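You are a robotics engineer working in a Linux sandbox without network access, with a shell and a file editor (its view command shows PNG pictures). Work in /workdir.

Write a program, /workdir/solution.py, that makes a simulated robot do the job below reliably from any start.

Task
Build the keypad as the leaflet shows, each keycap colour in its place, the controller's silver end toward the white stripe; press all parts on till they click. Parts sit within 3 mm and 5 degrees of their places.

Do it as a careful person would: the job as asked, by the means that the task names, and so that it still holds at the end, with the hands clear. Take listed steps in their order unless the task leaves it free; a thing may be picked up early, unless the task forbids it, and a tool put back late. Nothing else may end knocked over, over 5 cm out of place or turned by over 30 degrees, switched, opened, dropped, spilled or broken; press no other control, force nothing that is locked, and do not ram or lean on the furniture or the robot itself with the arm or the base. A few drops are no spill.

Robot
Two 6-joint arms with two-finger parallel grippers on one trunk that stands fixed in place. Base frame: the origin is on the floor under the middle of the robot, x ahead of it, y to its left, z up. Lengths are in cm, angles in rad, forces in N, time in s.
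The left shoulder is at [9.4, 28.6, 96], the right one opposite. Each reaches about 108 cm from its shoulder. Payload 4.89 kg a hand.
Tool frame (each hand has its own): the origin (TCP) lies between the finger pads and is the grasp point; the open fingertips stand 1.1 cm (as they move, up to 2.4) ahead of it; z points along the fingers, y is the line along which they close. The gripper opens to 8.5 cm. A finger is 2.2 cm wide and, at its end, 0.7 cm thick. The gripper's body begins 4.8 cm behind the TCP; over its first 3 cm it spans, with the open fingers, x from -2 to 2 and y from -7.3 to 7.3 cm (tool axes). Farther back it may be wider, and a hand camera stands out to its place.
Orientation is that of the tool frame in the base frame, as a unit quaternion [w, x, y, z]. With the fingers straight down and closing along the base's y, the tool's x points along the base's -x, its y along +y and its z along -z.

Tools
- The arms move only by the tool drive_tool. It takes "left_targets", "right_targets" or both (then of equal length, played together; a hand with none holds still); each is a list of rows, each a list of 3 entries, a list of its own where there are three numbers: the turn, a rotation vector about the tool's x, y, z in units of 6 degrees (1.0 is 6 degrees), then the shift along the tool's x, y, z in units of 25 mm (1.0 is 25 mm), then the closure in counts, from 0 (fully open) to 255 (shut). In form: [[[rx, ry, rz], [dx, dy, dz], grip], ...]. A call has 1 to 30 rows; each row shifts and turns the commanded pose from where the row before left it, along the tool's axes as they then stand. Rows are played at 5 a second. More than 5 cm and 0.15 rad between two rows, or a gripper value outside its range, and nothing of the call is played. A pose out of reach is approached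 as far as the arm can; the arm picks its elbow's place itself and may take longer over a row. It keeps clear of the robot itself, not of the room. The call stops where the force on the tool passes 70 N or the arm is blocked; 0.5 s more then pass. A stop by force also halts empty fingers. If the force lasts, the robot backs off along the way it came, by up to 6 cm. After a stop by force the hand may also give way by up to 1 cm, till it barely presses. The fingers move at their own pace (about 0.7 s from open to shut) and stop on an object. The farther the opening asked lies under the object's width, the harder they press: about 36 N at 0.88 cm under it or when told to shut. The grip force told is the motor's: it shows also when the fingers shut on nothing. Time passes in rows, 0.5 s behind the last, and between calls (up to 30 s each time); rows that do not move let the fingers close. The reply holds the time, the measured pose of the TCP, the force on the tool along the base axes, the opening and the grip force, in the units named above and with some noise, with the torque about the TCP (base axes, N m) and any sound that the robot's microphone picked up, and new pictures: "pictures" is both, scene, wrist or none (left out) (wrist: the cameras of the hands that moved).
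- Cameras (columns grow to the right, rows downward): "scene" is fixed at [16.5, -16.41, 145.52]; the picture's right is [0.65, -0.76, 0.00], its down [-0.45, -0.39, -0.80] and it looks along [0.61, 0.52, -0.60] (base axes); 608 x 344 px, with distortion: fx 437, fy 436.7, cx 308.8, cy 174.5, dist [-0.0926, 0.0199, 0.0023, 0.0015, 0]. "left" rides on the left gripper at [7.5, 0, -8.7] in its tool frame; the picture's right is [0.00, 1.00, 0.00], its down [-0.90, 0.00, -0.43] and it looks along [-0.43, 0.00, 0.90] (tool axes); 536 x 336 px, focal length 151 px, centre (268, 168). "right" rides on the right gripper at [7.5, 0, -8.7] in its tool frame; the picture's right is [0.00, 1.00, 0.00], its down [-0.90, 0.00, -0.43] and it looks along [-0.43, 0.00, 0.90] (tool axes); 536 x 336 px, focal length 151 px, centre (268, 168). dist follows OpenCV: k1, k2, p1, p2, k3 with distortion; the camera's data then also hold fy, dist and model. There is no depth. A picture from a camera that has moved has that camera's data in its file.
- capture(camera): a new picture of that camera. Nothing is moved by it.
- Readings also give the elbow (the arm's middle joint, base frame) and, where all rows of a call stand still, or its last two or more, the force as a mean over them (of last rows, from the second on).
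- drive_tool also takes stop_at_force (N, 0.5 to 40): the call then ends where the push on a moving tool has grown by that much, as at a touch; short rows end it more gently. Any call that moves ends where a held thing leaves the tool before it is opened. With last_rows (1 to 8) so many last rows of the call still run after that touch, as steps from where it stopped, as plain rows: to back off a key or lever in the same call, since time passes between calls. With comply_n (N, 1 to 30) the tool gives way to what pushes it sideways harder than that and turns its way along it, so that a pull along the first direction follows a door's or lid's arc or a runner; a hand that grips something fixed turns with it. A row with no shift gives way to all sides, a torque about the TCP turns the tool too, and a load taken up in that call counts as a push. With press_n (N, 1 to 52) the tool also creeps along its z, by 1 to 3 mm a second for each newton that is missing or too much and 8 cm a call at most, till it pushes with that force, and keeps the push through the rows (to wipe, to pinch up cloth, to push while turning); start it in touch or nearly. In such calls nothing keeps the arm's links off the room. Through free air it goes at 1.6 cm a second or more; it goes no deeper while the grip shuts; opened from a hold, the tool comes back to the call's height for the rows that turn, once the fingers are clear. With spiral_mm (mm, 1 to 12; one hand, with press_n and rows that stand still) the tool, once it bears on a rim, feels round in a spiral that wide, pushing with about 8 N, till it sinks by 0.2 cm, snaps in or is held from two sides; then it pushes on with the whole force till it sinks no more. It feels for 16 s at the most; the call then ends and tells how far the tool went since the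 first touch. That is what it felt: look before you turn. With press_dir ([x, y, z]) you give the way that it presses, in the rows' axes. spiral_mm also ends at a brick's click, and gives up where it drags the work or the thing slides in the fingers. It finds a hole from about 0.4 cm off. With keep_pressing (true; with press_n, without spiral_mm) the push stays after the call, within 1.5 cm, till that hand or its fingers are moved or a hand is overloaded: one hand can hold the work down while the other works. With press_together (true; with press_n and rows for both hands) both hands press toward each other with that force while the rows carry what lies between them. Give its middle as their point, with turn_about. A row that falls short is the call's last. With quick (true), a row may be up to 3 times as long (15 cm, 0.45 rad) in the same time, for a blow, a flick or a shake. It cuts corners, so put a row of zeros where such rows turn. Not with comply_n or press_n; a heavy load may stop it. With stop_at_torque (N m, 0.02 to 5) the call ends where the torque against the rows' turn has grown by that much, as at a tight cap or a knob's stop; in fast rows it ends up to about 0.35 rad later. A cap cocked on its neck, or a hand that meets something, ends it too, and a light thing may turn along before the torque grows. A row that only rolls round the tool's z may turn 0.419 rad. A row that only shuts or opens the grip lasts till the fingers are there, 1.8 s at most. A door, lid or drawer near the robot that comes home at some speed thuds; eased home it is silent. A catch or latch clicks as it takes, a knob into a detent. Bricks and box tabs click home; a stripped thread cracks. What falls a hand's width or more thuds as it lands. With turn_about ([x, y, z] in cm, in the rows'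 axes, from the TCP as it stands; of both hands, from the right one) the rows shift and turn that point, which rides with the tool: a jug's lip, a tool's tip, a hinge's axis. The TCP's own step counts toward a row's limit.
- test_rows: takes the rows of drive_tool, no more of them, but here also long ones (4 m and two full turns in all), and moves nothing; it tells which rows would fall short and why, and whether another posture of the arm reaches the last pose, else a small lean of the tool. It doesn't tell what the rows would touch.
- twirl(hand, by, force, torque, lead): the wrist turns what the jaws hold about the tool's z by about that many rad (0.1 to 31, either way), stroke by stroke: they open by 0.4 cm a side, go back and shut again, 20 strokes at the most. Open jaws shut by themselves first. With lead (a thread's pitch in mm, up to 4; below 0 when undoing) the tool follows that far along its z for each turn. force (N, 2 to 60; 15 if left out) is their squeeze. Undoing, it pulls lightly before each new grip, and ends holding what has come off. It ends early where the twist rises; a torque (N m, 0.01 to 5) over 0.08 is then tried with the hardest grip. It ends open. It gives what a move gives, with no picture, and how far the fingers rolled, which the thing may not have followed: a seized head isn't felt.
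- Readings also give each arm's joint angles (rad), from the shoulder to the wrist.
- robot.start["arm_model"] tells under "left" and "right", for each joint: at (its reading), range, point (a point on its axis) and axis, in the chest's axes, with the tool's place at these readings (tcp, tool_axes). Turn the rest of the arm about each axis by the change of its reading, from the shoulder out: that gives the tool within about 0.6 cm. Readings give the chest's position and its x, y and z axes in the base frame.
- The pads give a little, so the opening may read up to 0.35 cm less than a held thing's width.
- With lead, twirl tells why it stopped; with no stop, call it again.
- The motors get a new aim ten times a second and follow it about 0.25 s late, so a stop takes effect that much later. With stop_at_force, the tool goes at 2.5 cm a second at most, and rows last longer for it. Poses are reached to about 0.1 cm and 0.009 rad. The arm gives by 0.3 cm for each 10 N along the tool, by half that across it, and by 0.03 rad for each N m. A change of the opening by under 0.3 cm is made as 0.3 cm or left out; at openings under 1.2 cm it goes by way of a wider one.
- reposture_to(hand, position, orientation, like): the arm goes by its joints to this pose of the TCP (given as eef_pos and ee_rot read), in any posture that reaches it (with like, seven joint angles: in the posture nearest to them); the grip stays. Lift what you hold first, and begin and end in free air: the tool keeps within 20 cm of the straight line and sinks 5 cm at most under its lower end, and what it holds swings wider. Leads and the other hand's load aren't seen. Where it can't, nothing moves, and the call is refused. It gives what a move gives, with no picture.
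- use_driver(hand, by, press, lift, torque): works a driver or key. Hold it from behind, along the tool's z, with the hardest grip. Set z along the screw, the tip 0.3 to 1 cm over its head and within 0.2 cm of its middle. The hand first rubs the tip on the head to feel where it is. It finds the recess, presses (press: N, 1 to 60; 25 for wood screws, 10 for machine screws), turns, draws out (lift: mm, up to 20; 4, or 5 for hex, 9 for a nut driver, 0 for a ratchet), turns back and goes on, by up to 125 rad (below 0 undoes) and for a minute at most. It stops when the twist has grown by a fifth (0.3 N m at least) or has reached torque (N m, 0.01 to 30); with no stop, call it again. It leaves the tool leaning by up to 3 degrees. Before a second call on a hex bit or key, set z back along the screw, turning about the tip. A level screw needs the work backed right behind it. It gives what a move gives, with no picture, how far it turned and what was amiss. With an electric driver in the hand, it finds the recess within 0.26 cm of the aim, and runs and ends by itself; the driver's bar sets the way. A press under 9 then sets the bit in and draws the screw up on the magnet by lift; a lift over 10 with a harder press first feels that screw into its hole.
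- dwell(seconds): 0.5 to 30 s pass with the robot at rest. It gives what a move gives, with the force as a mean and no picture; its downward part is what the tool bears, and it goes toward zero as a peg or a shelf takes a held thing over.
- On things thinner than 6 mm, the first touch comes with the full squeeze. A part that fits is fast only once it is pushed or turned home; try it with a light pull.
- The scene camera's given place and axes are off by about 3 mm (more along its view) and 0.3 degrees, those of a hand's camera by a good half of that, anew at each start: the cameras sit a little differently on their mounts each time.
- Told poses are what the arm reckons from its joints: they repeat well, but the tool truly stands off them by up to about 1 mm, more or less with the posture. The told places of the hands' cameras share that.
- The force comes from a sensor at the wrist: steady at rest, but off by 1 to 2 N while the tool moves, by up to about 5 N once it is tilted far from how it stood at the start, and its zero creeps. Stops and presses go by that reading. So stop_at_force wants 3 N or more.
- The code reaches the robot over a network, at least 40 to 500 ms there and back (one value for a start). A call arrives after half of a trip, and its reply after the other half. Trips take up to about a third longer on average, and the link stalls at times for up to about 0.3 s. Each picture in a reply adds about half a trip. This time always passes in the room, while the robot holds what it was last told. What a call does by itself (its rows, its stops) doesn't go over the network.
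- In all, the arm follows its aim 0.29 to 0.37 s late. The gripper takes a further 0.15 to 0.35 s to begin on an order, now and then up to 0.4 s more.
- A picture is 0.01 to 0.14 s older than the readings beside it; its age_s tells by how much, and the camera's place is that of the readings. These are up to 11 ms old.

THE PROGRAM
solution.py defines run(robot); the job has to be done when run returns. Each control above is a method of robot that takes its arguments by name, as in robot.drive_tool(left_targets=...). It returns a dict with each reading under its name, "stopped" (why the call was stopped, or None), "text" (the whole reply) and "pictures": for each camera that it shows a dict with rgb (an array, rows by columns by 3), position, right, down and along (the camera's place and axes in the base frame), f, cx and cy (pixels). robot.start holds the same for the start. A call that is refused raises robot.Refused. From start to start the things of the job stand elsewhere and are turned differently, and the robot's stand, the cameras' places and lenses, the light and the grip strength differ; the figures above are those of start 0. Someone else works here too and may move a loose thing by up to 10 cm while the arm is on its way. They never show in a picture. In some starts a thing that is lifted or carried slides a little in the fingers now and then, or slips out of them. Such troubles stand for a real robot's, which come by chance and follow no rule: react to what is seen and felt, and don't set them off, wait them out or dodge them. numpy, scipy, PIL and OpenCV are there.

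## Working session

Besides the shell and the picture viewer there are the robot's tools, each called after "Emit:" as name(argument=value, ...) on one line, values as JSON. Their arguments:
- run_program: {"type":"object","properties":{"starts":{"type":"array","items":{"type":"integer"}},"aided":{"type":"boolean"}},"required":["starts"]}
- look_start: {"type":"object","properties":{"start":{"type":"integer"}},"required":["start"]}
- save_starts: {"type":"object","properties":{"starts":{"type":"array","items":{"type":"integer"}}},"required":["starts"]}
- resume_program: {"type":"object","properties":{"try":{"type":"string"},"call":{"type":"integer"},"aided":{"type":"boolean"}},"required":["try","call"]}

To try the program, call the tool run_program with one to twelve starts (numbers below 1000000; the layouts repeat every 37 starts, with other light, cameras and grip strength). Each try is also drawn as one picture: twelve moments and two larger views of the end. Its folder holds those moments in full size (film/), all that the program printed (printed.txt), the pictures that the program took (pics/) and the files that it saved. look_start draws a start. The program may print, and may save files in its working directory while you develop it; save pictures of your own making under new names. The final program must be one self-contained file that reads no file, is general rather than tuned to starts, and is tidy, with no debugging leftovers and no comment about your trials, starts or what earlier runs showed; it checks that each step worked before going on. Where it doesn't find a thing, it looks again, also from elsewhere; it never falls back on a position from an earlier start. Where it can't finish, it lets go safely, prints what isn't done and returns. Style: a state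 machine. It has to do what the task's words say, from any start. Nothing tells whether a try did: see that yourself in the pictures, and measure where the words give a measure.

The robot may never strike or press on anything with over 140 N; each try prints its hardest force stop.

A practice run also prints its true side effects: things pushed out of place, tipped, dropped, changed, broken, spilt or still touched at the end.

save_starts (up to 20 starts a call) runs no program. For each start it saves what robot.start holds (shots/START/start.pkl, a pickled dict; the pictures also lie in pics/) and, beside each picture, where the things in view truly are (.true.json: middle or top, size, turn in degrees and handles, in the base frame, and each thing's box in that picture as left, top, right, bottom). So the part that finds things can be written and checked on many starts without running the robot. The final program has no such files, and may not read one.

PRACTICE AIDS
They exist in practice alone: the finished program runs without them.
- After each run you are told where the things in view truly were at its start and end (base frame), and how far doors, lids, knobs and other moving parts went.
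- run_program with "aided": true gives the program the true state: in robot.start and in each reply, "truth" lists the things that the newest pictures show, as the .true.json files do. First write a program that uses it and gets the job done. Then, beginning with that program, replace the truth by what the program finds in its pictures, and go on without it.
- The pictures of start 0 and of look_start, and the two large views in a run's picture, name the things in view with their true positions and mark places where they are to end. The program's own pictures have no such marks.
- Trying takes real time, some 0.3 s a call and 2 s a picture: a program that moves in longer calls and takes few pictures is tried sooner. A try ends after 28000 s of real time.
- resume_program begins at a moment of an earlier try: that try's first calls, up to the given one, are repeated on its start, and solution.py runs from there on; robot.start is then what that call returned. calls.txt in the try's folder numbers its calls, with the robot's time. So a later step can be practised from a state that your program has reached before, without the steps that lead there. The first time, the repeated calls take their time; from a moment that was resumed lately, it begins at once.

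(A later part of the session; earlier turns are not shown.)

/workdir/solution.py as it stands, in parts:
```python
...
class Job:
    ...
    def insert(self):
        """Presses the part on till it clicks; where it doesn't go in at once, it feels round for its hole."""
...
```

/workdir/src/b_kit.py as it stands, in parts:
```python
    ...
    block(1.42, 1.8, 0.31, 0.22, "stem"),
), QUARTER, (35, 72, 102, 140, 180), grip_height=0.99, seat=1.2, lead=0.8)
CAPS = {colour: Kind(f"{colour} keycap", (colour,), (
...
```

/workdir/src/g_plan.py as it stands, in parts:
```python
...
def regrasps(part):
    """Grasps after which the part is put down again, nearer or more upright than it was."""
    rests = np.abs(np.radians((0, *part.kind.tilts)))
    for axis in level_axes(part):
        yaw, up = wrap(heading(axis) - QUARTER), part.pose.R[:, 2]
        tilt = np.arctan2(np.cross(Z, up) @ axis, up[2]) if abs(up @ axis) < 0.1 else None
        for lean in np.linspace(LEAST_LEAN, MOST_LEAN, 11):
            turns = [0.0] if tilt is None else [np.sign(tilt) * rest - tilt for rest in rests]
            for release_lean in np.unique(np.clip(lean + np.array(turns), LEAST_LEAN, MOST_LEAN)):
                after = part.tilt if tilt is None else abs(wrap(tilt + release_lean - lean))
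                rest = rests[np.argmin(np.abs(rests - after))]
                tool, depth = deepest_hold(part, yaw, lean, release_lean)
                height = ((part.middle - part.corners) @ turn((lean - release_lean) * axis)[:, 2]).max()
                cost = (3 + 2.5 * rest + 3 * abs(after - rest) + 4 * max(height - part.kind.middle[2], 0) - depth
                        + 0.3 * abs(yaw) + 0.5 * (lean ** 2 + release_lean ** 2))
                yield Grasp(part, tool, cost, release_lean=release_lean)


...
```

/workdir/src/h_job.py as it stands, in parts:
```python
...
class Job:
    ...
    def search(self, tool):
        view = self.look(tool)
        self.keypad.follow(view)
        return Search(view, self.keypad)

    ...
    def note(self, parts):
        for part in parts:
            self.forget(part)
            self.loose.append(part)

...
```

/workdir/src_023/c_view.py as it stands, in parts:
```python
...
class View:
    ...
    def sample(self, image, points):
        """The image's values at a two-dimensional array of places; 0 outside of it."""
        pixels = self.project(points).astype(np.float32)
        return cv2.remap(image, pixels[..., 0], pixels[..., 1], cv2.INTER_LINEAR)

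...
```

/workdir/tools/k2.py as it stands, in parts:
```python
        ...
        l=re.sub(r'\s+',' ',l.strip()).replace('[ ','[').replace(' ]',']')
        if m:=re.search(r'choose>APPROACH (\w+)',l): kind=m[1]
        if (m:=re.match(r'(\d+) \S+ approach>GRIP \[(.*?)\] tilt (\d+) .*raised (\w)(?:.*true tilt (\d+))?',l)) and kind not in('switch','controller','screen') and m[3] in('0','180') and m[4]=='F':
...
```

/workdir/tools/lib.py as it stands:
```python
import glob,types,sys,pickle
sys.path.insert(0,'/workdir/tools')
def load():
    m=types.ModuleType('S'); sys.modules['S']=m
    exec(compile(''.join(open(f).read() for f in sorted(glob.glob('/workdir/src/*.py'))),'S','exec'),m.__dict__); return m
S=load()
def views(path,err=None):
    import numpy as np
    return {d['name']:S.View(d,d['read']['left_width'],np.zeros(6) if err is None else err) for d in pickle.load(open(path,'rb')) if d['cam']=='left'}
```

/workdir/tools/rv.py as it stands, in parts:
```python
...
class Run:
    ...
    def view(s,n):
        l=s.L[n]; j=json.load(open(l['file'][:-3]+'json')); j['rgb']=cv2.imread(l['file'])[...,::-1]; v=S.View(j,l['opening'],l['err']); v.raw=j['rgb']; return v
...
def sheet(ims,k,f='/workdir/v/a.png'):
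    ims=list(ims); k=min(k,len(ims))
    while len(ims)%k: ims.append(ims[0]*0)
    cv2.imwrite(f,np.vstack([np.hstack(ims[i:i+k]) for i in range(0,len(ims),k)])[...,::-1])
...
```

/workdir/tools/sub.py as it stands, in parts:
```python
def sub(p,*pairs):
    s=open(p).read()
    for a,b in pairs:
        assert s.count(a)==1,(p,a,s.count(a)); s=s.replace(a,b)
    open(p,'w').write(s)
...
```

```bash
cd /workdir/tools && cat > rg.py <<'E'
"""rg.py runs-glob kind: outcome of each regrasp"""
import sys,glob,re,numpy as np
rows=[]
for d in sorted(glob.glob(f'/workdir/runs/{sys.argv[1]}*/note.txt')):
    L=[re.sub(r'\s+',' ',l.strip()).replace('[ ','[').replace(' ]',']') for l in open(d)]; cur=None
    for l in L:
        if m:=re.search(r'choose>APPROACH (\w+)',l): kind=m[1]
        elif m:=re.search(r'^(\d+) .*approach>GRIP \[(.*?)\] tilt (\d+) share (\S+) open \w+ raised (\w).*?(?:ERR \[(.*?)\] yaw (\S+) true tilt (\d+))? ?\| direct (\w)\w+ yaw (\S+) lean (\S+)',l):
            p=np.array(m[2].split(),float); ok=m[6] and np.abs(np.array(m[6].split(),float)).max()<1; tt=m[8] if ok else '?'
            if cur and 'at' in cur and cur['kind']==kind: cur['res']=f"-> t{m[3]}({tt}) d{np.linalg.norm((p-cur['at'])[:2]):.1f}"; rows.append(cur)
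            cur=dict(kind=kind,id=d.split('/')[-2].replace('_start','s')+':'+m[1],t=int(m[3]),tt=tt,lean=m[11],yaw=m[10],touch='',w='') if m[9]=='F' and m[5]=='F' else None
        elif cur and (m:=re.search(r'grip>SET_DOWN w (\S+) \((\S+)\).*hold (.*)',l)): cur['w']=f'w{m[1]}/{m[2]} {m[3]}'
        elif cur and 'STOP' in l: cur['touch']='touch' if cur['w'] else 'gtouch'
        elif cur and (m:=re.search(r'set_down>CHOOSE \[(.*?)\] tilt (\d+)',l)): cur['at']=np.array(m[1].split(),float); cur['exp']=m[2]
for r in sorted((r for r in rows if re.match(sys.argv[2],r['kind']) and r['t']>20),key=lambda r:(r['t'],r['lean'])): print(r['id'],f"t{r['t']}({r['tt']}) l{r['lean']} {r['w']} exp{r['exp']} {r['touch']}",r['res'])
E
python rg.py '02[123]' switch | grep -E ' t(102|72)' | grep -vE 'l(-?[0-9]+)>\1 '
```

```text
022s21:113 t72(73) l-16>56 w1.56/1.56 [-1.1 0. 2.69] exp0  -> t0(0) d0.1
022s22:203 t72(73) l-16>56 w1.56/1.56 [-1.11 0. 2.73] exp0  -> t0(0) d0.1
023s30:221 t72(73) l-16>56 w1.56/1.56 [-1.24 0. 2.67] exp0  -> t0(0) d0.3
023s34:181 t72(73) l-16>56 w1.56/1.56 [-1.12 0. 2.77] exp0 touch -> t0(0) d0.1
023s37:147 t72(73) l-16>56 w1.56/1.56 [-1.17 0. 2.71] exp0  -> t0(0) d0.1
023s32:221 t72(73) l-25>47 w1.56/1.56 [-0.87 0. 2.99] exp0  -> t0(0) d0.3
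021s12:84 t72(?) l-30>42 w1.55/1.56 [-0.59 0. 3.07] exp0  -> t0(?) d0.1
022s22:235 t72(73) l-7>-34 w1.56/1.56 [1.46 0. 2.02] exp45 touch -> t102(102) d0.8
022s25:68 t72(73) l-7>56 w1.55/1.56 [-1.3 0. 2.38] exp9  -> t0(0) d0.1
023s30:255 t72(102) l29>-8 w1.56/1.56 [-0.01 0. 2.62] exp35 touch -> t72(73) d0.1
022s22:265 t72(73) l2>-34 w1.56/1.56 [1.49 0. 2.26] exp36  -> t102(102) d0.9
022s27:159 t72(73) l2>-34 w1.55/1.56 [1.42 -0. 2.2] exp36  -> t35(38) d0.1
023s42:343 t72(73) l2>39 w1.55/1.56 [-1.46 0. 2.2] exp35  -> t102(102) d1.0
022s20:141 t72(73) l56>-16 w1.57/1.56 [-0.35 0. 3.05] exp0  -> t0(0) d0.2
022s26:117 t72(73) l56>-16 w1.56/1.56 [-0.32 -0. 3.03] exp0  -> t0(0) d0.3
023s30:270 t72(73) l56>-16 w1.56/1.56 [-0.31 0. 2.99] exp0  -> t0(0) d0.2
023s33:209 t72(?) l56>-16 w1.56/1.56 [-0.33 0. 3.06] exp0  -> t0(?) d0.1
023s34:147 t72(73) l56>-16 w1.56/1.56 [-0.33 0. 3.04] exp0  -> t0(0) d0.1
023s37:205 t72(73) l56>-16 w1.56/1.56 [-0.37 0. 3.] exp0  -> t0(0) d0.1
023s42:251 t72(73) l56>-16 w1.55/1.56 [-0.36 0. 3.03] exp0  -> t0(0) d0.0
021s12:141 t72(?) l7>-30 w1.55/1.56 [1.24 0. 2.41] exp35  -> t102(?) d0.9
022s21:160 t102(102) l-16>51 w1.56/1.56 [-1.3 0. 2.29] exp35  -> t35(38) d0.1
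022s21:280 t102(102) l-16>51 w1.56/1.56 [-1.26 0. 2.3] exp35  -> t35(38) d0.0
022s23:74 t102(102) l-16>51 w1.56/1.56 [-1.31 0. 2.24] exp35  -> t35(38) d0.1
023s42:185 t102(102) l-16>51 w1.55/1.56 [-1.29 0. 2.26] exp35  -> t102(129) d1.6
021s18:192 t102(102) l-22>44 w1.55/1.56 [-1.06 0. 2.52] exp35  -> t35(38) d0.0
021s8:133 t102(102) l-22>44 w1.57/1.56 [-1.07 -0. 2.49] exp35  -> t102(102) d1.0
021s8:150 t102(102) l-22>44 w1.57/1.56 [-1.09 -0. 2.49] exp35  -> t35(38) d0.1
021s18:114 t102(102) l-22>45 w1.55/1.56 [-1.09 -0. 2.53] exp35  -> t35(38) d0.1
023s42:358 t102(102) l-25>42 w1.55/1.56 [-1.11 0. 2.62] exp35  -> t35(38) d0.0
023s42:202 t102(129) l-34>33 w1.55/1.56 [-0.74 0. 2.75] exp35 touch -> t102(102) d0.4
022s21:145 t102(102) l-34>56 w1.56/1.56 [-0.86 0. 2.95] exp12  -> t102(102) d1.3
022s21:248 t102(102) l-34>56 w1.56/1.56 [-0.97 0. 2.9] exp12  -> t102(102) d1.3
022s21:263 t102(102) l-34>56 w1.56/1.56 [-0.99 0. 2.9] exp12  -> t102(102) d1.3
022s22:171 t102(102) l-34>56 w1.56/1.56 [-0.88 -0. 2.9] exp12  -> t140(141) d1.8
022s22:280 t102(102) l-34>56 w1.56/1.56 [-0.99 0. 2.84] exp12  -> t0(0) d0.2
022s25:223 t102(?) l-34>56 w1.55/1.56 [-0.92 0. 2.84] exp12  -> t0(?) d0.2
022s26:175 t102(102) l-34>56 w1.56/1.56 [-0.97 -0. 2.9] exp12 touch -> t102(102) d1.2
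022s26:190 t102(102) l-34>56 w1.56/1.56 [-0.96 0. 2.85] exp12 touch -> t102(102) d1.2
022s26:207 t102(102) l-34>56 w1.56/1.56 [-1. -0. 2.87] exp12  -> t0(0) d0.2
022s29:206 t102(102) l-34>56 w1.55/1.56 [-0.94 0. 2.9] exp12  -> t0(0) d0.3
023s30:189 t102(102) l-34>56 w1.56/1.56 [-0.89 -0. 2.89] exp12  -> t0(0) d0.4
023s32:157 t102(102) l-34>56 w1.56/1.56 [-0.96 -0. 2.84] exp12 touch -> t102(102) d1.3
023s32:172 t102(102) l-34>56 w1.56/1.56 [-0.91 0. 2.87] exp12  -> t0(0) d0.4
023s32:268 t102(102) l-34>56 w1.56/1.56 [-0.93 0. 2.89] exp12 touch -> t0(0) d0.2
023s34:230 t102(102) l-34>56 w1.56/1.56 [-0.95 0. 2.92] exp12  -> t102(90) d1.0
023s34:245 t102(90) l-34>56 w1.56/1.56 [-0.89 0. 2.9] exp12  -> t0(0) d0.1
023s37:88 t102(102) l-34>56 w1.56/1.56 [-0.91 0. 2.97] exp12  -> t0(0) d0.2
023s42:170 t102(102) l-34>56 w1.55/1.56 [-0.9 0. 2.94] exp12  -> t102(102) d1.1
023s42:300 t102(102) l-34>56 w1.55/1.56 [-0.91 0. 3.] exp12  -> t0(0) d0.3
023s73:109 t102(102) l-34>56 w1.56/1.56 [-0.89 0. 2.91] exp12  -> t102(102) d1.2
023s73:124 t102(102) l-34>56 w1.56/1.56 [-0.99 0. 2.9] exp12  -> t102(102) d1.3
023s73:141 t102(102) l-34>56 w1.56/1.56 [-0.96 0. 2.89] exp12  -> t0(0) d0.3
023s73:255 t102(102) l-34>56 w1.56/1.56 [-0.96 0. 2.91] exp12 touch -> t102(102) d1.3
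023s32:129 t102(102) l-7>56 w1.56/1.56 [-1.47 0. 1.95] exp39  -> t35(38) d0.2
022s22:250 t102(102) l20>-34 w1.56/1.56 [0.97 -0. 2.39] exp48  -> t72(73) d0.3
021s12:126 t102(?) l22>-30 w1.55/1.56 [0.9 0. 2.48] exp50  -> t72(?) d0.3
023s37:190 t102(102) l29>-1 w1.56/1.56 [0.28 0. 2.19] exp72  -> t72(73) d0.0
022s26:102 t102(102) l2>-28 w1.56/1.56 [1.47 0. 1.84] exp72  -> t72(73) d0.1
023s42:234 t102(102) l2>-28 w1.55/1.56 [1.46 0. 1.87] exp72  -> t72(73) d0.2
022s25:187 t102(102) l38>-29 w1.55/1.56 [0.62 0. 2.78] exp35  -> t35(38) d0.1
023s33:85 t102(102) l38>-29 w1.56/1.56 [0.55 0. 2.78] exp35  -> t35(38) d0.1
021s12:156 t102(?) l45>-22 w1.55/1.56 [0.37 -0. 2.8] exp35  -> t35(?) d0.1
021s13:88 t102(102) l45>-22 w1.56/1.56 [0.38 0. 2.81] exp35 touch -> t35(38) d0.1
023s42:80 t102(?) l47>-20 w1.55/1.56 [0.4 0. 2.85] exp35  -> t35(?) d0.0
023s73:175 t102(102) l47>-20 w1.56/1.56 [-0.05 0. 3.11] exp35 gtouch -> t35(38) d0.1
023s73:287 t102(102) l47>-20 w1.56/1.56 [0.35 -0. 2.78] exp35 touch -> t35(38) d0.1
022s24:139 t102(102) l56>-34 w1.56/1.56 [0.33 -0. 3.06] exp12  -> t72(73) d7.9
022s28:207 t102(102) l56>-34 w1.56/1.56 [0.09 0. 3.36] exp12 gtouch -> t102(102) d1.3
022s28:223 t102(102) l56>-34 w1.56/1.56 [0.39 0. 3.2] exp12  -> t0(0) d0.2
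022s28:252 t102(102) l56>-34 w1.56/1.56 [0.3 -0. 3.14] exp12  -> t0(0) d0.2
022s29:161 t102(102) l56>-34 w1.55/1.56 [0.32 0. 3.16] exp12  -> t102(102) d1.2
022s29:176 t102(102) l56>-34 w1.55/1.56 [0.26 0. 3.13] exp12  -> t0(0) d0.3
023s33:177 t102(?) l56>-34 w1.56/1.56 [0.45 0. 3.15] exp12  -> t140(?) d1.8
023s35:188 t102(?) l56>-34 w1.56/1.56 [0.34 0. 3.17] exp12  -> t0(?) d0.3
023s39:160 t102(?) l56>-34 w1.56/1.56 [0.33 0. 3.23] exp12  -> t35(?) d0.1
023s42:219 t102(102) l56>-34 w1.55/1.56 [0.34 -0. 3.21] exp12 touch -> t102(102) d1.3
023s73:270 t102(102) l56>-34 w1.56/1.56 [0.33 0. 3.09] exp12 touch -> t102(102) d1.2
023s34:132 t140(141) l-16>52 w1.56/1.56 [-1.28 0. 1.76] exp72  -> t72(73) d0.1
022s22:186 t140(141) l-34>56 w1.56/1.56 [-1.06 0. 2.32] exp50  -> t72(73) d0.3
023s32:253 t140(141) l-34>56 w1.56/1.56 [-1.08 0. 2.26] exp50  -> t102(102) d0.7
022s25:172 t140(141) l2>-34 w1.55/1.56 [1.25 -0. 1.27] exp104  -> t102(102) d0.1
023s33:192 t140(?) l56>-34 w1.56/1.56 [0.58 -0. 2.65] exp50  -> t72(?) d0.2
```

```bash
cd /workdir/tools && export OMP_NUM_THREADS=1 OPENBLAS_NUM_THREADS=1; cat > tr.py <<'E'
"""tr.py run-glob: when did the tray move"""
from rv import *
for d in sorted(glob.glob(f'/workdir/runs/{sys.argv[1]}*/looks.pkl')):
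    last=None
    for l in pickle.load(open(d,'rb')):
        for t in l['truth'] or []:
            if 'holder' in t['name']:
                p=np.r_[t['centre'][:2],t['yaw']/10]
                if last is not None and np.abs(p-last[1]).max()>0.25: print(d.split('/')[-2],last[0],'->',l['n'],last[1],p)
                last=(l['n'],p)
E
python tr.py '02[123]'
```

```text
(no output)
```

```bash
cd /workdir/tools && export OMP_NUM_THREADS=1 OPENBLAS_NUM_THREADS=1; grep -E -B3 -A3 'STOP' ../runs/023_start73/note.txt | grep -E 'STOP|approach>' | cut -c1-60,100-230 | sed 's/the commanded pose now lies on the row.s line*//' | head -30; python - <<'E'
from rv import *
R=Run('023_start73'); ns=[n for n,l in R.L.items() if l['state']=='approach']
ims=[]
for n in (27,143,177,179,382,442,565,715):
    n=min(ns,key=lambda q:abs(q-n)); v=R.view(n)
    xs,ys=np.meshgrid(np.arange(64,86,.07),np.arange(43,65,.07),indexing='ij'); g=np.stack([xs,ys,0*xs+75.3],-1)
    im=np.ascontiguousarray(v.sample(v.raw.copy(),g)); cv2.putText(im,str(n),(4,16),0,.55,(255,255,0),1); ims.append(im)
sheet(ims,4)
E
```

```text
   [7] STOP stopped in row 16 (left hand): the force on the he commanded pose now lies on the row's lin None [70.91, 24.02, 76.33] [0.2, 0.2, 0.8]
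 175  408.6 approach>GRIP [69.88 50.3  74.67] tilt 102 share2 -0.1  -0.13] yaw -1 true tilt 102 | direct False yaw 1 lean 47>-20 cost 5.8 spare 0.0 play 1.2
   [181] STOP stopped in row 17 (left hand): the force on th  None [71.23, 50.36, 76.92] [0.1, 0.2, 2.0]
 255  574.1 approach>GRIP [74.06 22.04 74.67] tilt 102 share -0.06 -0.13] yaw -2 true tilt 102 | direct False yaw 79 lean -34>56 cost 4.9 spare 0.0 play 1.2
   [268] STOP stopped in row 4 (left hand): the force on the None [70.65, 22.32, 76.51] [0.9, 0.2, 2.1]
 270  617.1 approach>GRIP [70.65 19.   74.67] tilt 102 share -0.1  -0.13] yaw -2 true tilt 102 | direct False yaw -90 lean 56>-34 cost 5.0 spare 0.0 play 1.2
   [285] STOP stopped in row 4 (left hand): the force on the None [66.44, 19.77, 76.83] [-0.6, -0.7, 0.9]
 287  655.7 approach>GRIP [69.31 19.79 74.67] tilt 102 share -0.11 -0.13] yaw 1 true tilt 102 | direct False yaw 4 lean 47>-20 cost 4.8 spare 0.0 play 1.2
   [302] STOP stopped in row 4 (left hand): the force on the None [66.89, 19.68, 76.86] [0.2, -0.7, 0.5]
 304  686.0 approach>GRIP [68.04 19.63 74.76] tilt 35 share -0.07 -0.04] yaw -1 true tilt 38 | direct True yaw -1 lean 35>0 cost 0.1 spare 0.0 play 1.2
```

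View /workdir/v/a.png

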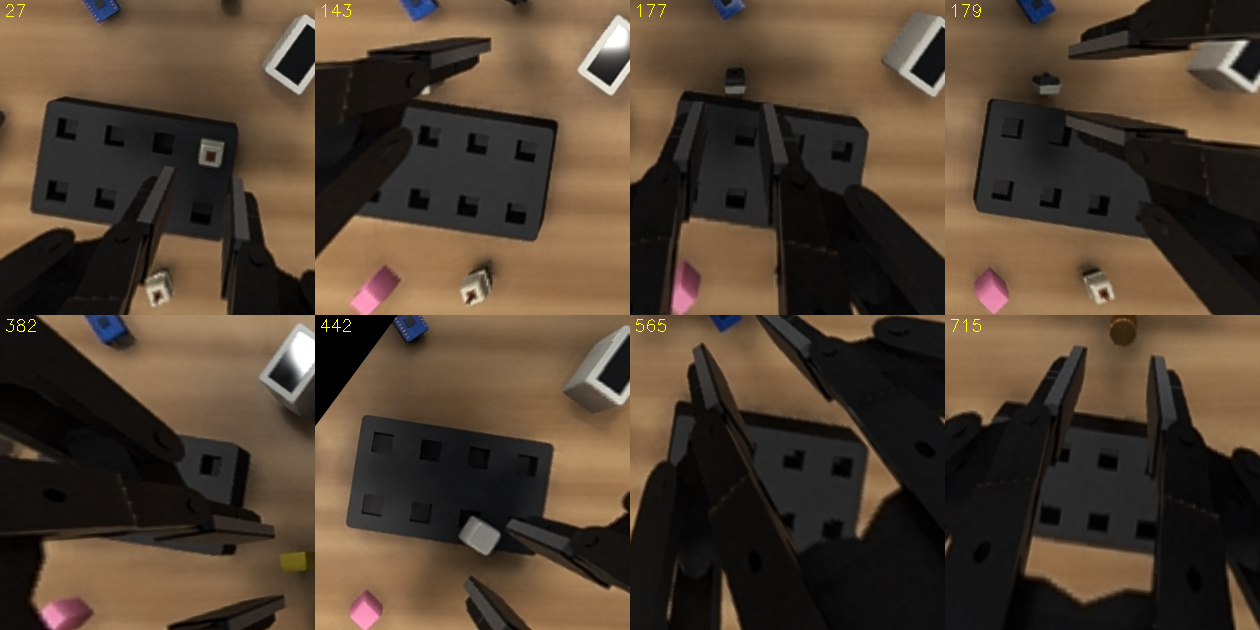

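```bash
cd /workdir/tools && cat > /tmp/e.py <<'E'
import sys; sys.path.insert(0,'/workdir/tools')
from sub import *
G='/workdir/src/g_plan.py'; K='/workdir/src/b_kit.py'
sub(G,('3 * abs(after - rest)','9 * abs(after - rest)'))
sub(K,('(35, 72, 102, 140, 180)','(37, 72, 102, 140, 180)'))
E
python /tmp/e.py; cd ..; cat src/d_case.py; cat tools/mk.py; python tools/mk.py; python -m pyflakes solution.py; awk 'length>125{print FILENAME":"FNR": "length}' src/*.py
```

```text
# ----------------------------------------------------------- finding the case

CASE_AGREEMENT = 0.65


def rectangle_edges(centre, half, inset, length=1.1):
    """Short pieces of a rectangle's sides, each as (middle, outward normal, half its length)."""
    pieces = []
    for axis, normal in ((0, X), (0, -X), (1, Y), (1, -Y)):
        reach = half[1 - axis] - inset
        count = max(int(round(2 * reach / length)), 1)
        for i in range(count):
            along = (i + 0.5) / count * 2 * reach - reach
            pieces.append((centre + normal * half[axis] + np.cross(Z, normal) * along, normal, reach / count))
    return pieces


def case_edges(view, case, hidden, reach):
    """Finds the case's edges within reach (px) of where its pose puts them.

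    Gives for each piece of edge that was seen its middle in the case's frame, its pixel,
    its normal in the picture and the axis of the case that it faces along; and for each
    of these two axes the number of pieces that were looked for.
    """
    outline = rectangle_edges(CASE_TOP * Z, CASE_HALF, 0.7)
    holes = [piece for x, y in HOLES for piece in rectangle_edges(np.array([x, y, CASE_TOP]), (HOLE_HALF,) * 2, 0.25)]
    stripe = rectangle_edges(np.array([STRIPE_X, 0, CASE_TOP]), STRIPE_HALF, 0.1)
    steps = np.arange(-reach - 1.5, reach + 1.6, 0.5)
    found, looked_for = [], np.zeros(2)
    for pieces, image, sign in ((outline, view.greyness, -1), (holes, view.brightness, 1), (stripe, view.brightness, -1)):
        middle, normal, half = (np.array(column) for column in zip(*pieces))
        spread = np.cross(Z, normal)[:, None] * (half[:, None] * np.linspace(-0.8, 0.8, 5))[..., None]
        line = view.project(case(middle[:, None] + spread))
        across = (line[:, -1] - line[:, 0]) @ [[0, -1], [1, 0]]
        across /= np.linalg.norm(across, axis=1, keepdims=True) + 1e-9
        outward = view.project(case(middle + 0.1 * normal)) - line[:, 2]
        across *= np.sign((across * outward).sum(axis=1))[:, None]
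        grid = (line[:, :, None] + across[:, None, None] * steps[:, None]).astype(np.float32)
        columns, rows = grid[..., 0].reshape(len(pieces), -1), grid[..., 1].reshape(len(pieces), -1)
        clear = cv2.remap((~hidden).astype(np.uint8), columns, rows, cv2.INTER_NEAREST).reshape(grid.shape[:3])
        profile = cv2.remap(image, columns, rows, cv2.INTER_CUBIC).reshape(grid.shape[:3]).mean(axis=1)
        slope = sign * (profile[:, 4:] + profile[:, 3:-1] - profile[:, 1:-3] - profile[:, :-4]) / 2
        for i in np.flatnonzero(clear[:, :, np.abs(steps) <= 1].all(axis=(1, 2))):
            axis, k = int(normal[i, 1] != 0), int(np.argmax(slope[i]))
            looked_for[axis] += 1
            if 0 < k < slope.shape[1] - 1 and slope[i, k] > 3.5:
                before, peak, after = slope[i, k - 1:k + 2]
                offset = steps[k + 2] + 0.25 * (before - after) / (before - 2 * peak + after - 1e-9)
                found.append(np.r_[middle[i], line[i, 2] + across[i] * offset, across[i], axis])
    return np.reshape(found, (-1, 8)), looked_for


def edge_misfit(view, case, edges):
    return ((view.project(case(edges[:, :3])) - edges[:, 3:5]) * edges[:, 5:7]).sum(axis=1)


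def agreement(misfit, edges, looked_for):
    """The share of edges that are where they should be, along the axis on which it is lower."""
    counts = np.bincount(edges[np.abs(misfit) < 0.8, 7].astype(int), minlength=2)
    return float((counts / np.maximum(looked_for, 4)).min()) if counts.sum() >= 12 else 0.0


def refine_case(view, case, hidden, reaches=(5, 3, 2), free_height=False):
    """Fits the case's pose to its edges. Gives the pose and the share of edges that agree."""
    share, z = 0.0, case.p[2]

    def pose(values):
        return flat_pose(values[0], values[1], values[3] if free_height else z, values[2])

    for reach in reaches:
        edges, looked_for = case_edges(view, case, hidden, reach)
        if len(edges) < 10:
            return case, 0.0
        fit = least_squares(lambda values: edge_misfit(view, pose(values), edges),
                            [*case.p[:2], case.yaw, case.p[2]][:4 if free_height else 3],
                            loss="cauchy", f_scale=0.15 * reach, max_nfev=30)
        case, share = pose(fit.x), agreement(fit.fun, edges, looked_for)
    return case, share


def stripe_contrast(view, case, hidden):
    """How much brighter the stripe's place is than the top beside it; None if it is hidden."""
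    ys = np.linspace(-3.0, 3.0, 13)
    places = case([[(x, y, CASE_TOP) for y in ys] for x in (STRIPE_X, STRIPE_X + 0.65)])
    clear = view.sample((~hidden).astype(np.float32), places).min(axis=0) > 0.9
    stripe, beside = view.sample(view.brightness, places)
    return float(np.median((stripe / (beside + 1))[clear])) if clear.sum() >= 4 else None


def search_case(view, bench_z, hides, free_height=False):
    """Looks for the case anywhere in the view; None if it isn't there.

    hides(pose) gives the pixels in which a case with that pose would be hidden.
    """
    scale, size = 3.0, 59
    xs, ys = (np.arange(low, high, 1 / scale) for low, high in BENCH)
    grid = np.stack([*np.meshgrid(xs, ys), np.full((len(ys), len(xs)), bench_z + CASE_TOP)], axis=-1)
    top_view = view.sample((view.case_grey.astype(np.float32) - view.wood) * ~view.own_hand, grid)
    local = np.stack([*np.meshgrid(*[(np.arange(size) - size // 2) / scale] * 2), np.zeros((size, size))], axis=-1)
    yaws, scores = np.arange(0, np.pi, np.pi / 30), []
    for yaw in yaws:
        beyond = (np.abs(local @ turn(yaw * Z))[..., :2] - CASE_HALF).max(axis=2)
        pattern = np.select([beyond < -1.2, beyond < 0, beyond < 1.2], [0.4, 1.0, -1.0]).astype(np.float32)
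        scores.append(cv2.filter2D(top_view, -1, pattern, borderType=cv2.BORDER_CONSTANT))
    scores = np.array(scores)
    for _ in range(5):
        k, row, column = np.unravel_index(np.argmax(scores), scores.shape)
        scores[np.abs(wrap(yaws - yaws[k], np.pi)) < 0.15, max(row - 5, 0):row + 6, max(column - 5, 0):column + 6] = -np.inf
        for yaw in (yaws[k], yaws[k] + np.pi):
            guess = flat_pose(xs[column], ys[row], bench_z, yaw)
            case, share = refine_case(view, guess, hides(guess), (5, 3, 2, 2), free_height)
            if share > CASE_AGREEMENT and (stripe_contrast(view, case, hides(case)) or 0) > 1.25:
                return case
    return None


def calibrate(views, case):
    """Fits the camera's mounting error and the case's pose to views of the case from several sides.

    Gives the error, the pose, and the share of edges that agree in the worst view.
    """
    error, z, spread = np.zeros(6), case.p[2], np.repeat([0.25, 0.005], 3)
    for reach in (7, 4, 2, 2):
        for view in views:
            view.correct(error)
        seen = [case_edges(view, case, view.own_hand, reach) for view in views]

        def misfits(values):
            for view in views:
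                view.correct(values[:6])
            pose = flat_pose(values[6], values[7], z, values[8])
            return [edge_misfit(view, pose, edges) for view, (edges, _) in zip(views, seen)]

        fit = least_squares(lambda v: np.concatenate(misfits(v) + [0.3 * v[:6] / spread]),
                            np.r_[error, case.p[:2], case.yaw], loss="soft_l1", f_scale=0.15 * reach, x_scale="jac")
        error, case = fit.x[:6], flat_pose(fit.x[6], fit.x[7], z, fit.x[8])
    return error, case, min(agreement(misfit, *edges) for misfit, edges in zip(misfits(fit.x), seen))


@dataclass
class Keypad:
    """The case and what has been mounted on it."""
    pose: Pose
    mounted: list = field(default_factory=list)

    @property
    def missing_kinds(self):
        return [kind for kind in KINDS if any(place.kind is kind and place not in self.mounted for place in LEAFLET)]

    def hides(self, view, pose=None, extra=()):
        """The pixels taken by the hand, the mounted parts and these further bodies."""
        bodies = [(pose or self.pose)(place.corners) for place in self.mounted]
        return view.own_hand | view.covered_by([*bodies, *extra], margin=2)

    def outline(self, view, *bodies, margin=1):
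        return view.covered_by([self.pose(body) for body in bodies], margin)

    def blots(self, view):
        """The pixels on the case's top, beside its holes, that are far darker than it."""
        top = shrunk(self.outline(view, CASE_FACE), 3) & ~self.outline(view, *HOLE_RIMS)
        return top & (view.rgb[..., 1] < 0.5 * view.level_of(view.case_grey, 12, PAINT["case"]))

    def own_pixels(self, view):
        """The pixels of the case's walls and features and of the mounted parts, but for what lies on them."""
        outline = partial(self.outline, view)
        walls = outline(CASE_BODY) & ~shrunk(outline(CASE_FACE, margin=0), 1)
        features = [(walls | outline(STRIPE, *SCREWS, *SHAFT_BODIES), [PAINT["cream"]]), (outline(SOCKET_BOARD), [PAINT["socket"]])]
        for i, place in enumerate(self.mounted):
            above = [other.corners for other in self.mounted[i + 1:] if other.shares_spot_with(place)]
            features.append((outline(place.corners, margin=2) & ~shrunk(outline(*above, margin=0), 1),
                             [solid.colour for solid in place.kind.solids]))
        covered, explained = np.zeros_like(view.dull), view.dull.copy()
        for mask, colours in features:
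            covered |= mask
            explained[mask] |= (np.linalg.norm(view.chroma[mask][:, None] - chroma(np.array(colours)), axis=2) < 0.35).any(axis=1)
        return covered & ~without_slivers(~explained, 2)

    def heights(self, points, margin=0.0):
        """How high over the bench the keypad stands under each point, or within the margin round it."""
        local, heights = self.pose.inverse()(points)[..., :2], 0.0
        for body in (CASE_BODY, SOCKET, *SHAFT_BODIES, *(place.corners for place in self.mounted)):
            low, high = body.min(axis=0), body.max(axis=0)
            heights = np.maximum(heights, high[2] * ((local > low[:2] - margin) & (local < high[:2] + margin)).all(axis=-1))
        return heights

    def follow(self, view, extra=()):
        """Brings the pose up to date from this view. Says whether the case was seen."""
        pose, share = refine_case(view, self.pose, self.hides(view, extra=extra))
        if share < CASE_AGREEMENT:
            pose = search_case(view, self.pose.p[2], lambda guess: self.hides(view, guess, extra))
        if pose is not None:
            self.pose = pose
        return pose is not None
"""mk.py [extra files...] [name=value...]: builds solution.py from src + test scripts"""
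import sys,glob
src=''.join(open(f).read() for f in sorted(glob.glob('/workdir/src/*.py')))
for a in sys.argv[1:]: src+='\n'+(a if '=' in a else '\n'+open(a).read())+'\n'
open('/workdir/solution.py','w').write(src)
src/d_case.py:169: 132
src/d_case.py:177: 130
src/e_parts.py:91: 126
src/f_arm.py:20: 126
src/g_plan.py:15: 131
src/h_job.py:128: 127
src/h_job.py:217: 128
src/h_job.py:262: 126
src/h_job.py:352: 131
python3.13: No module named pyflakes
```

```bash
cd /workdir && awk 'length>120{print FILENAME":"FNR": "$0}' src/*.py; python - <<'E'
import ast,re,collections
s=open('/workdir/solution.py').read(); t=ast.parse(s)
defs=set()
for n in ast.walk(t):
    if isinstance(n,(ast.FunctionDef,ast.ClassDef)): defs.add(n.name)
    elif isinstance(n,ast.alias): defs.add(n.asname or n.name)
    elif isinstance(n,ast.Name) and isinstance(n.ctx,ast.Store): defs.add(n.id)
    elif isinstance(n,ast.Attribute) and isinstance(n.ctx,ast.Store): defs.add(n.attr)
c=collections.Counter(re.findall(r'\w+',s))
print([d for d in defs if c[d]<2])
print([k for k in re.findall(r'"(\w+)": \(',s) if s.count(f'"{k}"')<2])
E
```

```text
src/b_kit.py:44:     foot, top = (np.c_[r * np.cos(angles), r * np.sin(angles), np.full(10, z)] for r, z in ((radius0, z0), (radius1, z1)))
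src/c_view.py:123:         pale = (blue < red) & (green > np.minimum(1.6 * self.level_of(self.case_grey | dark, 12, PAINT["case"]) + 10, 112))
src/d_case.py:32:     for pieces, image, sign in ((outline, view.greyness, -1), (holes, view.brightness, 1), (stripe, view.brightness, -1)):
src/d_case.py:110:         scores[np.abs(wrap(yaws - yaws[k], np.pi)) < 0.15, max(row - 5, 0):row + 6, max(column - 5, 0):column + 6] = -np.inf
src/d_case.py:169:         features = [(walls | outline(STRIPE, *SCREWS, *SHAFT_BODIES), [PAINT["cream"]]), (outline(SOCKET_BOARD), [PAINT["socket"]])]
src/d_case.py:177:             explained[mask] |= (np.linalg.norm(view.chroma[mask][:, None] - chroma(np.array(colours)), axis=2) < 0.35).any(axis=1)
src/d_case.py:185:             heights = np.maximum(heights, high[2] * ((local > low[:2] - margin) & (local < high[:2] + margin)).all(axis=-1))
src/e_parts.py:69:                 normals = np.cross(corners[faces[:, 1]] - corners[faces[:, 0]], corners[faces[:, 2]] - corners[faces[:, 1]])
src/e_parts.py:76:                 colours.append(self.light * solid.colour * (1 - 0.3 * steep) * (WOOD / WOOD[1]) ** (solid.gloss * steep))
src/e_parts.py:91:         change = np.linalg.solve(shares @ shares.T * (colours @ colours.T) + stiffness, (shares @ left * colours).sum(axis=1))
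src/e_parts.py:167:         fits = sorted((fit_part(used, fit.kind, fit.pose, rounds, freed) for fit in fits[:keep]), key=lambda fit: fit.cost)
src/e_spots.py:61:         return [blob for blob in self.blobs(without_slivers(shrunk(grown(mask, 1), 1), 1), 0.6) if not (blob & rim).any()]
src/e_spots.py:70:     return [kind for kind, each in distances.items() if kind in kinds and each < max(min(distances.values()) + 0.2, 0.4)]
src/f_arm.py:20:     forearm_end = (distance * np.cos(offset) - 10 * np.cos(lean)) * outward + (wrist[2] - SHOULDER[2] - 10 * np.sin(lean)) * Z
src/g_plan.py:13:     """Points on the fingertips' way to a part this wide, and on the fingers, knuckles and camera, in the tool's frame."""
src/g_plan.py:15:     shells = ((across, np.linspace(width / 2 + 0.1, gap + 0.75, 4), TIP), (across, (gap + 1.1,), 1.4), (across, (gap + 1.5,), 0.4),
src/g_plan.py:16:               ((-1.9, 1.9), (gap, gap + 1.4), -1.4), ((-1.3, 1.3), (gap + 2.9,), -1.8), ((-2.4, 10.0), (0.0, 3.0), -6.0))
src/g_plan.py:88:         merit = (np.minimum(self.room[fit], room + 3) - 0.08 * np.linalg.norm(spots - self.grid.mean(axis=(0, 1)), axis=1)
src/g_plan.py:170:             grasp.cost += 2.5 * sum(np.linalg.norm(tool.p - grasp.tool.p) < 1.5 and np.trace(tool.R.T @ grasp.tool.R) > 2.7
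src/g_plan.py:190:     """Poses from which the camera sees the spot closely, just in front of the fingers: at this yaw, and from the side."""
src/g_plan.py:193:     choices = [[Pose(spot - 6.6 * R[:, 2], R) for R in axes] for axes in ([hand_axes(yaw), *outward], aside + outward[::-1])]
src/g_plan.py:202:     close = [Pose(case.p + turn(each * Z) @ (2.0, 0.0, 10.0), hand_axes(each)) for each in (yaw - 1.0, yaw + 1.0) if sweep]
src/h_job.py:128:         self.loose = [old for old in self.loose if old.kind is not part.kind or np.linalg.norm(old.middle - part.middle) > 1.5]
src/h_job.py:160:             view = self.look(self.over(point, 26, hand_axes(0.3 * (self.tries["case"] - 1) * (-1) ** self.tries["case"])))
src/h_job.py:198:             return 3 * (part.share < 0.55) + sum(np.linalg.norm(tool(TIP * Z) - part.middle) < 2.5 for tool in self.failed)
src/h_job.py:217:             self.viewpoints = sorted(survey_poses(self.keypad.pose, sweeps + 1), key=lambda tool: np.linalg.norm(tool.p - here))
src/h_job.py:262:         distances = [(np.linalg.norm(part.middle - self.part.middle), part) for search in searches for part in search.parts()]
src/h_job.py:352:         for force, rows, options in ((TOUCH_FORCE, 8, {}), (TOUCH_FORCE, 3, {"spiral_mm": 4}), (PRESS_FORCE, 3, {"spiral_mm": 5})):
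['finish', 'find_case', '__call__', '__matmul__', '__str__', 'survey', 'recover', 'set_down', 'push_home', 'approach', 'make_room', 'feel_bench', 'choose', 'carry']
[]
```

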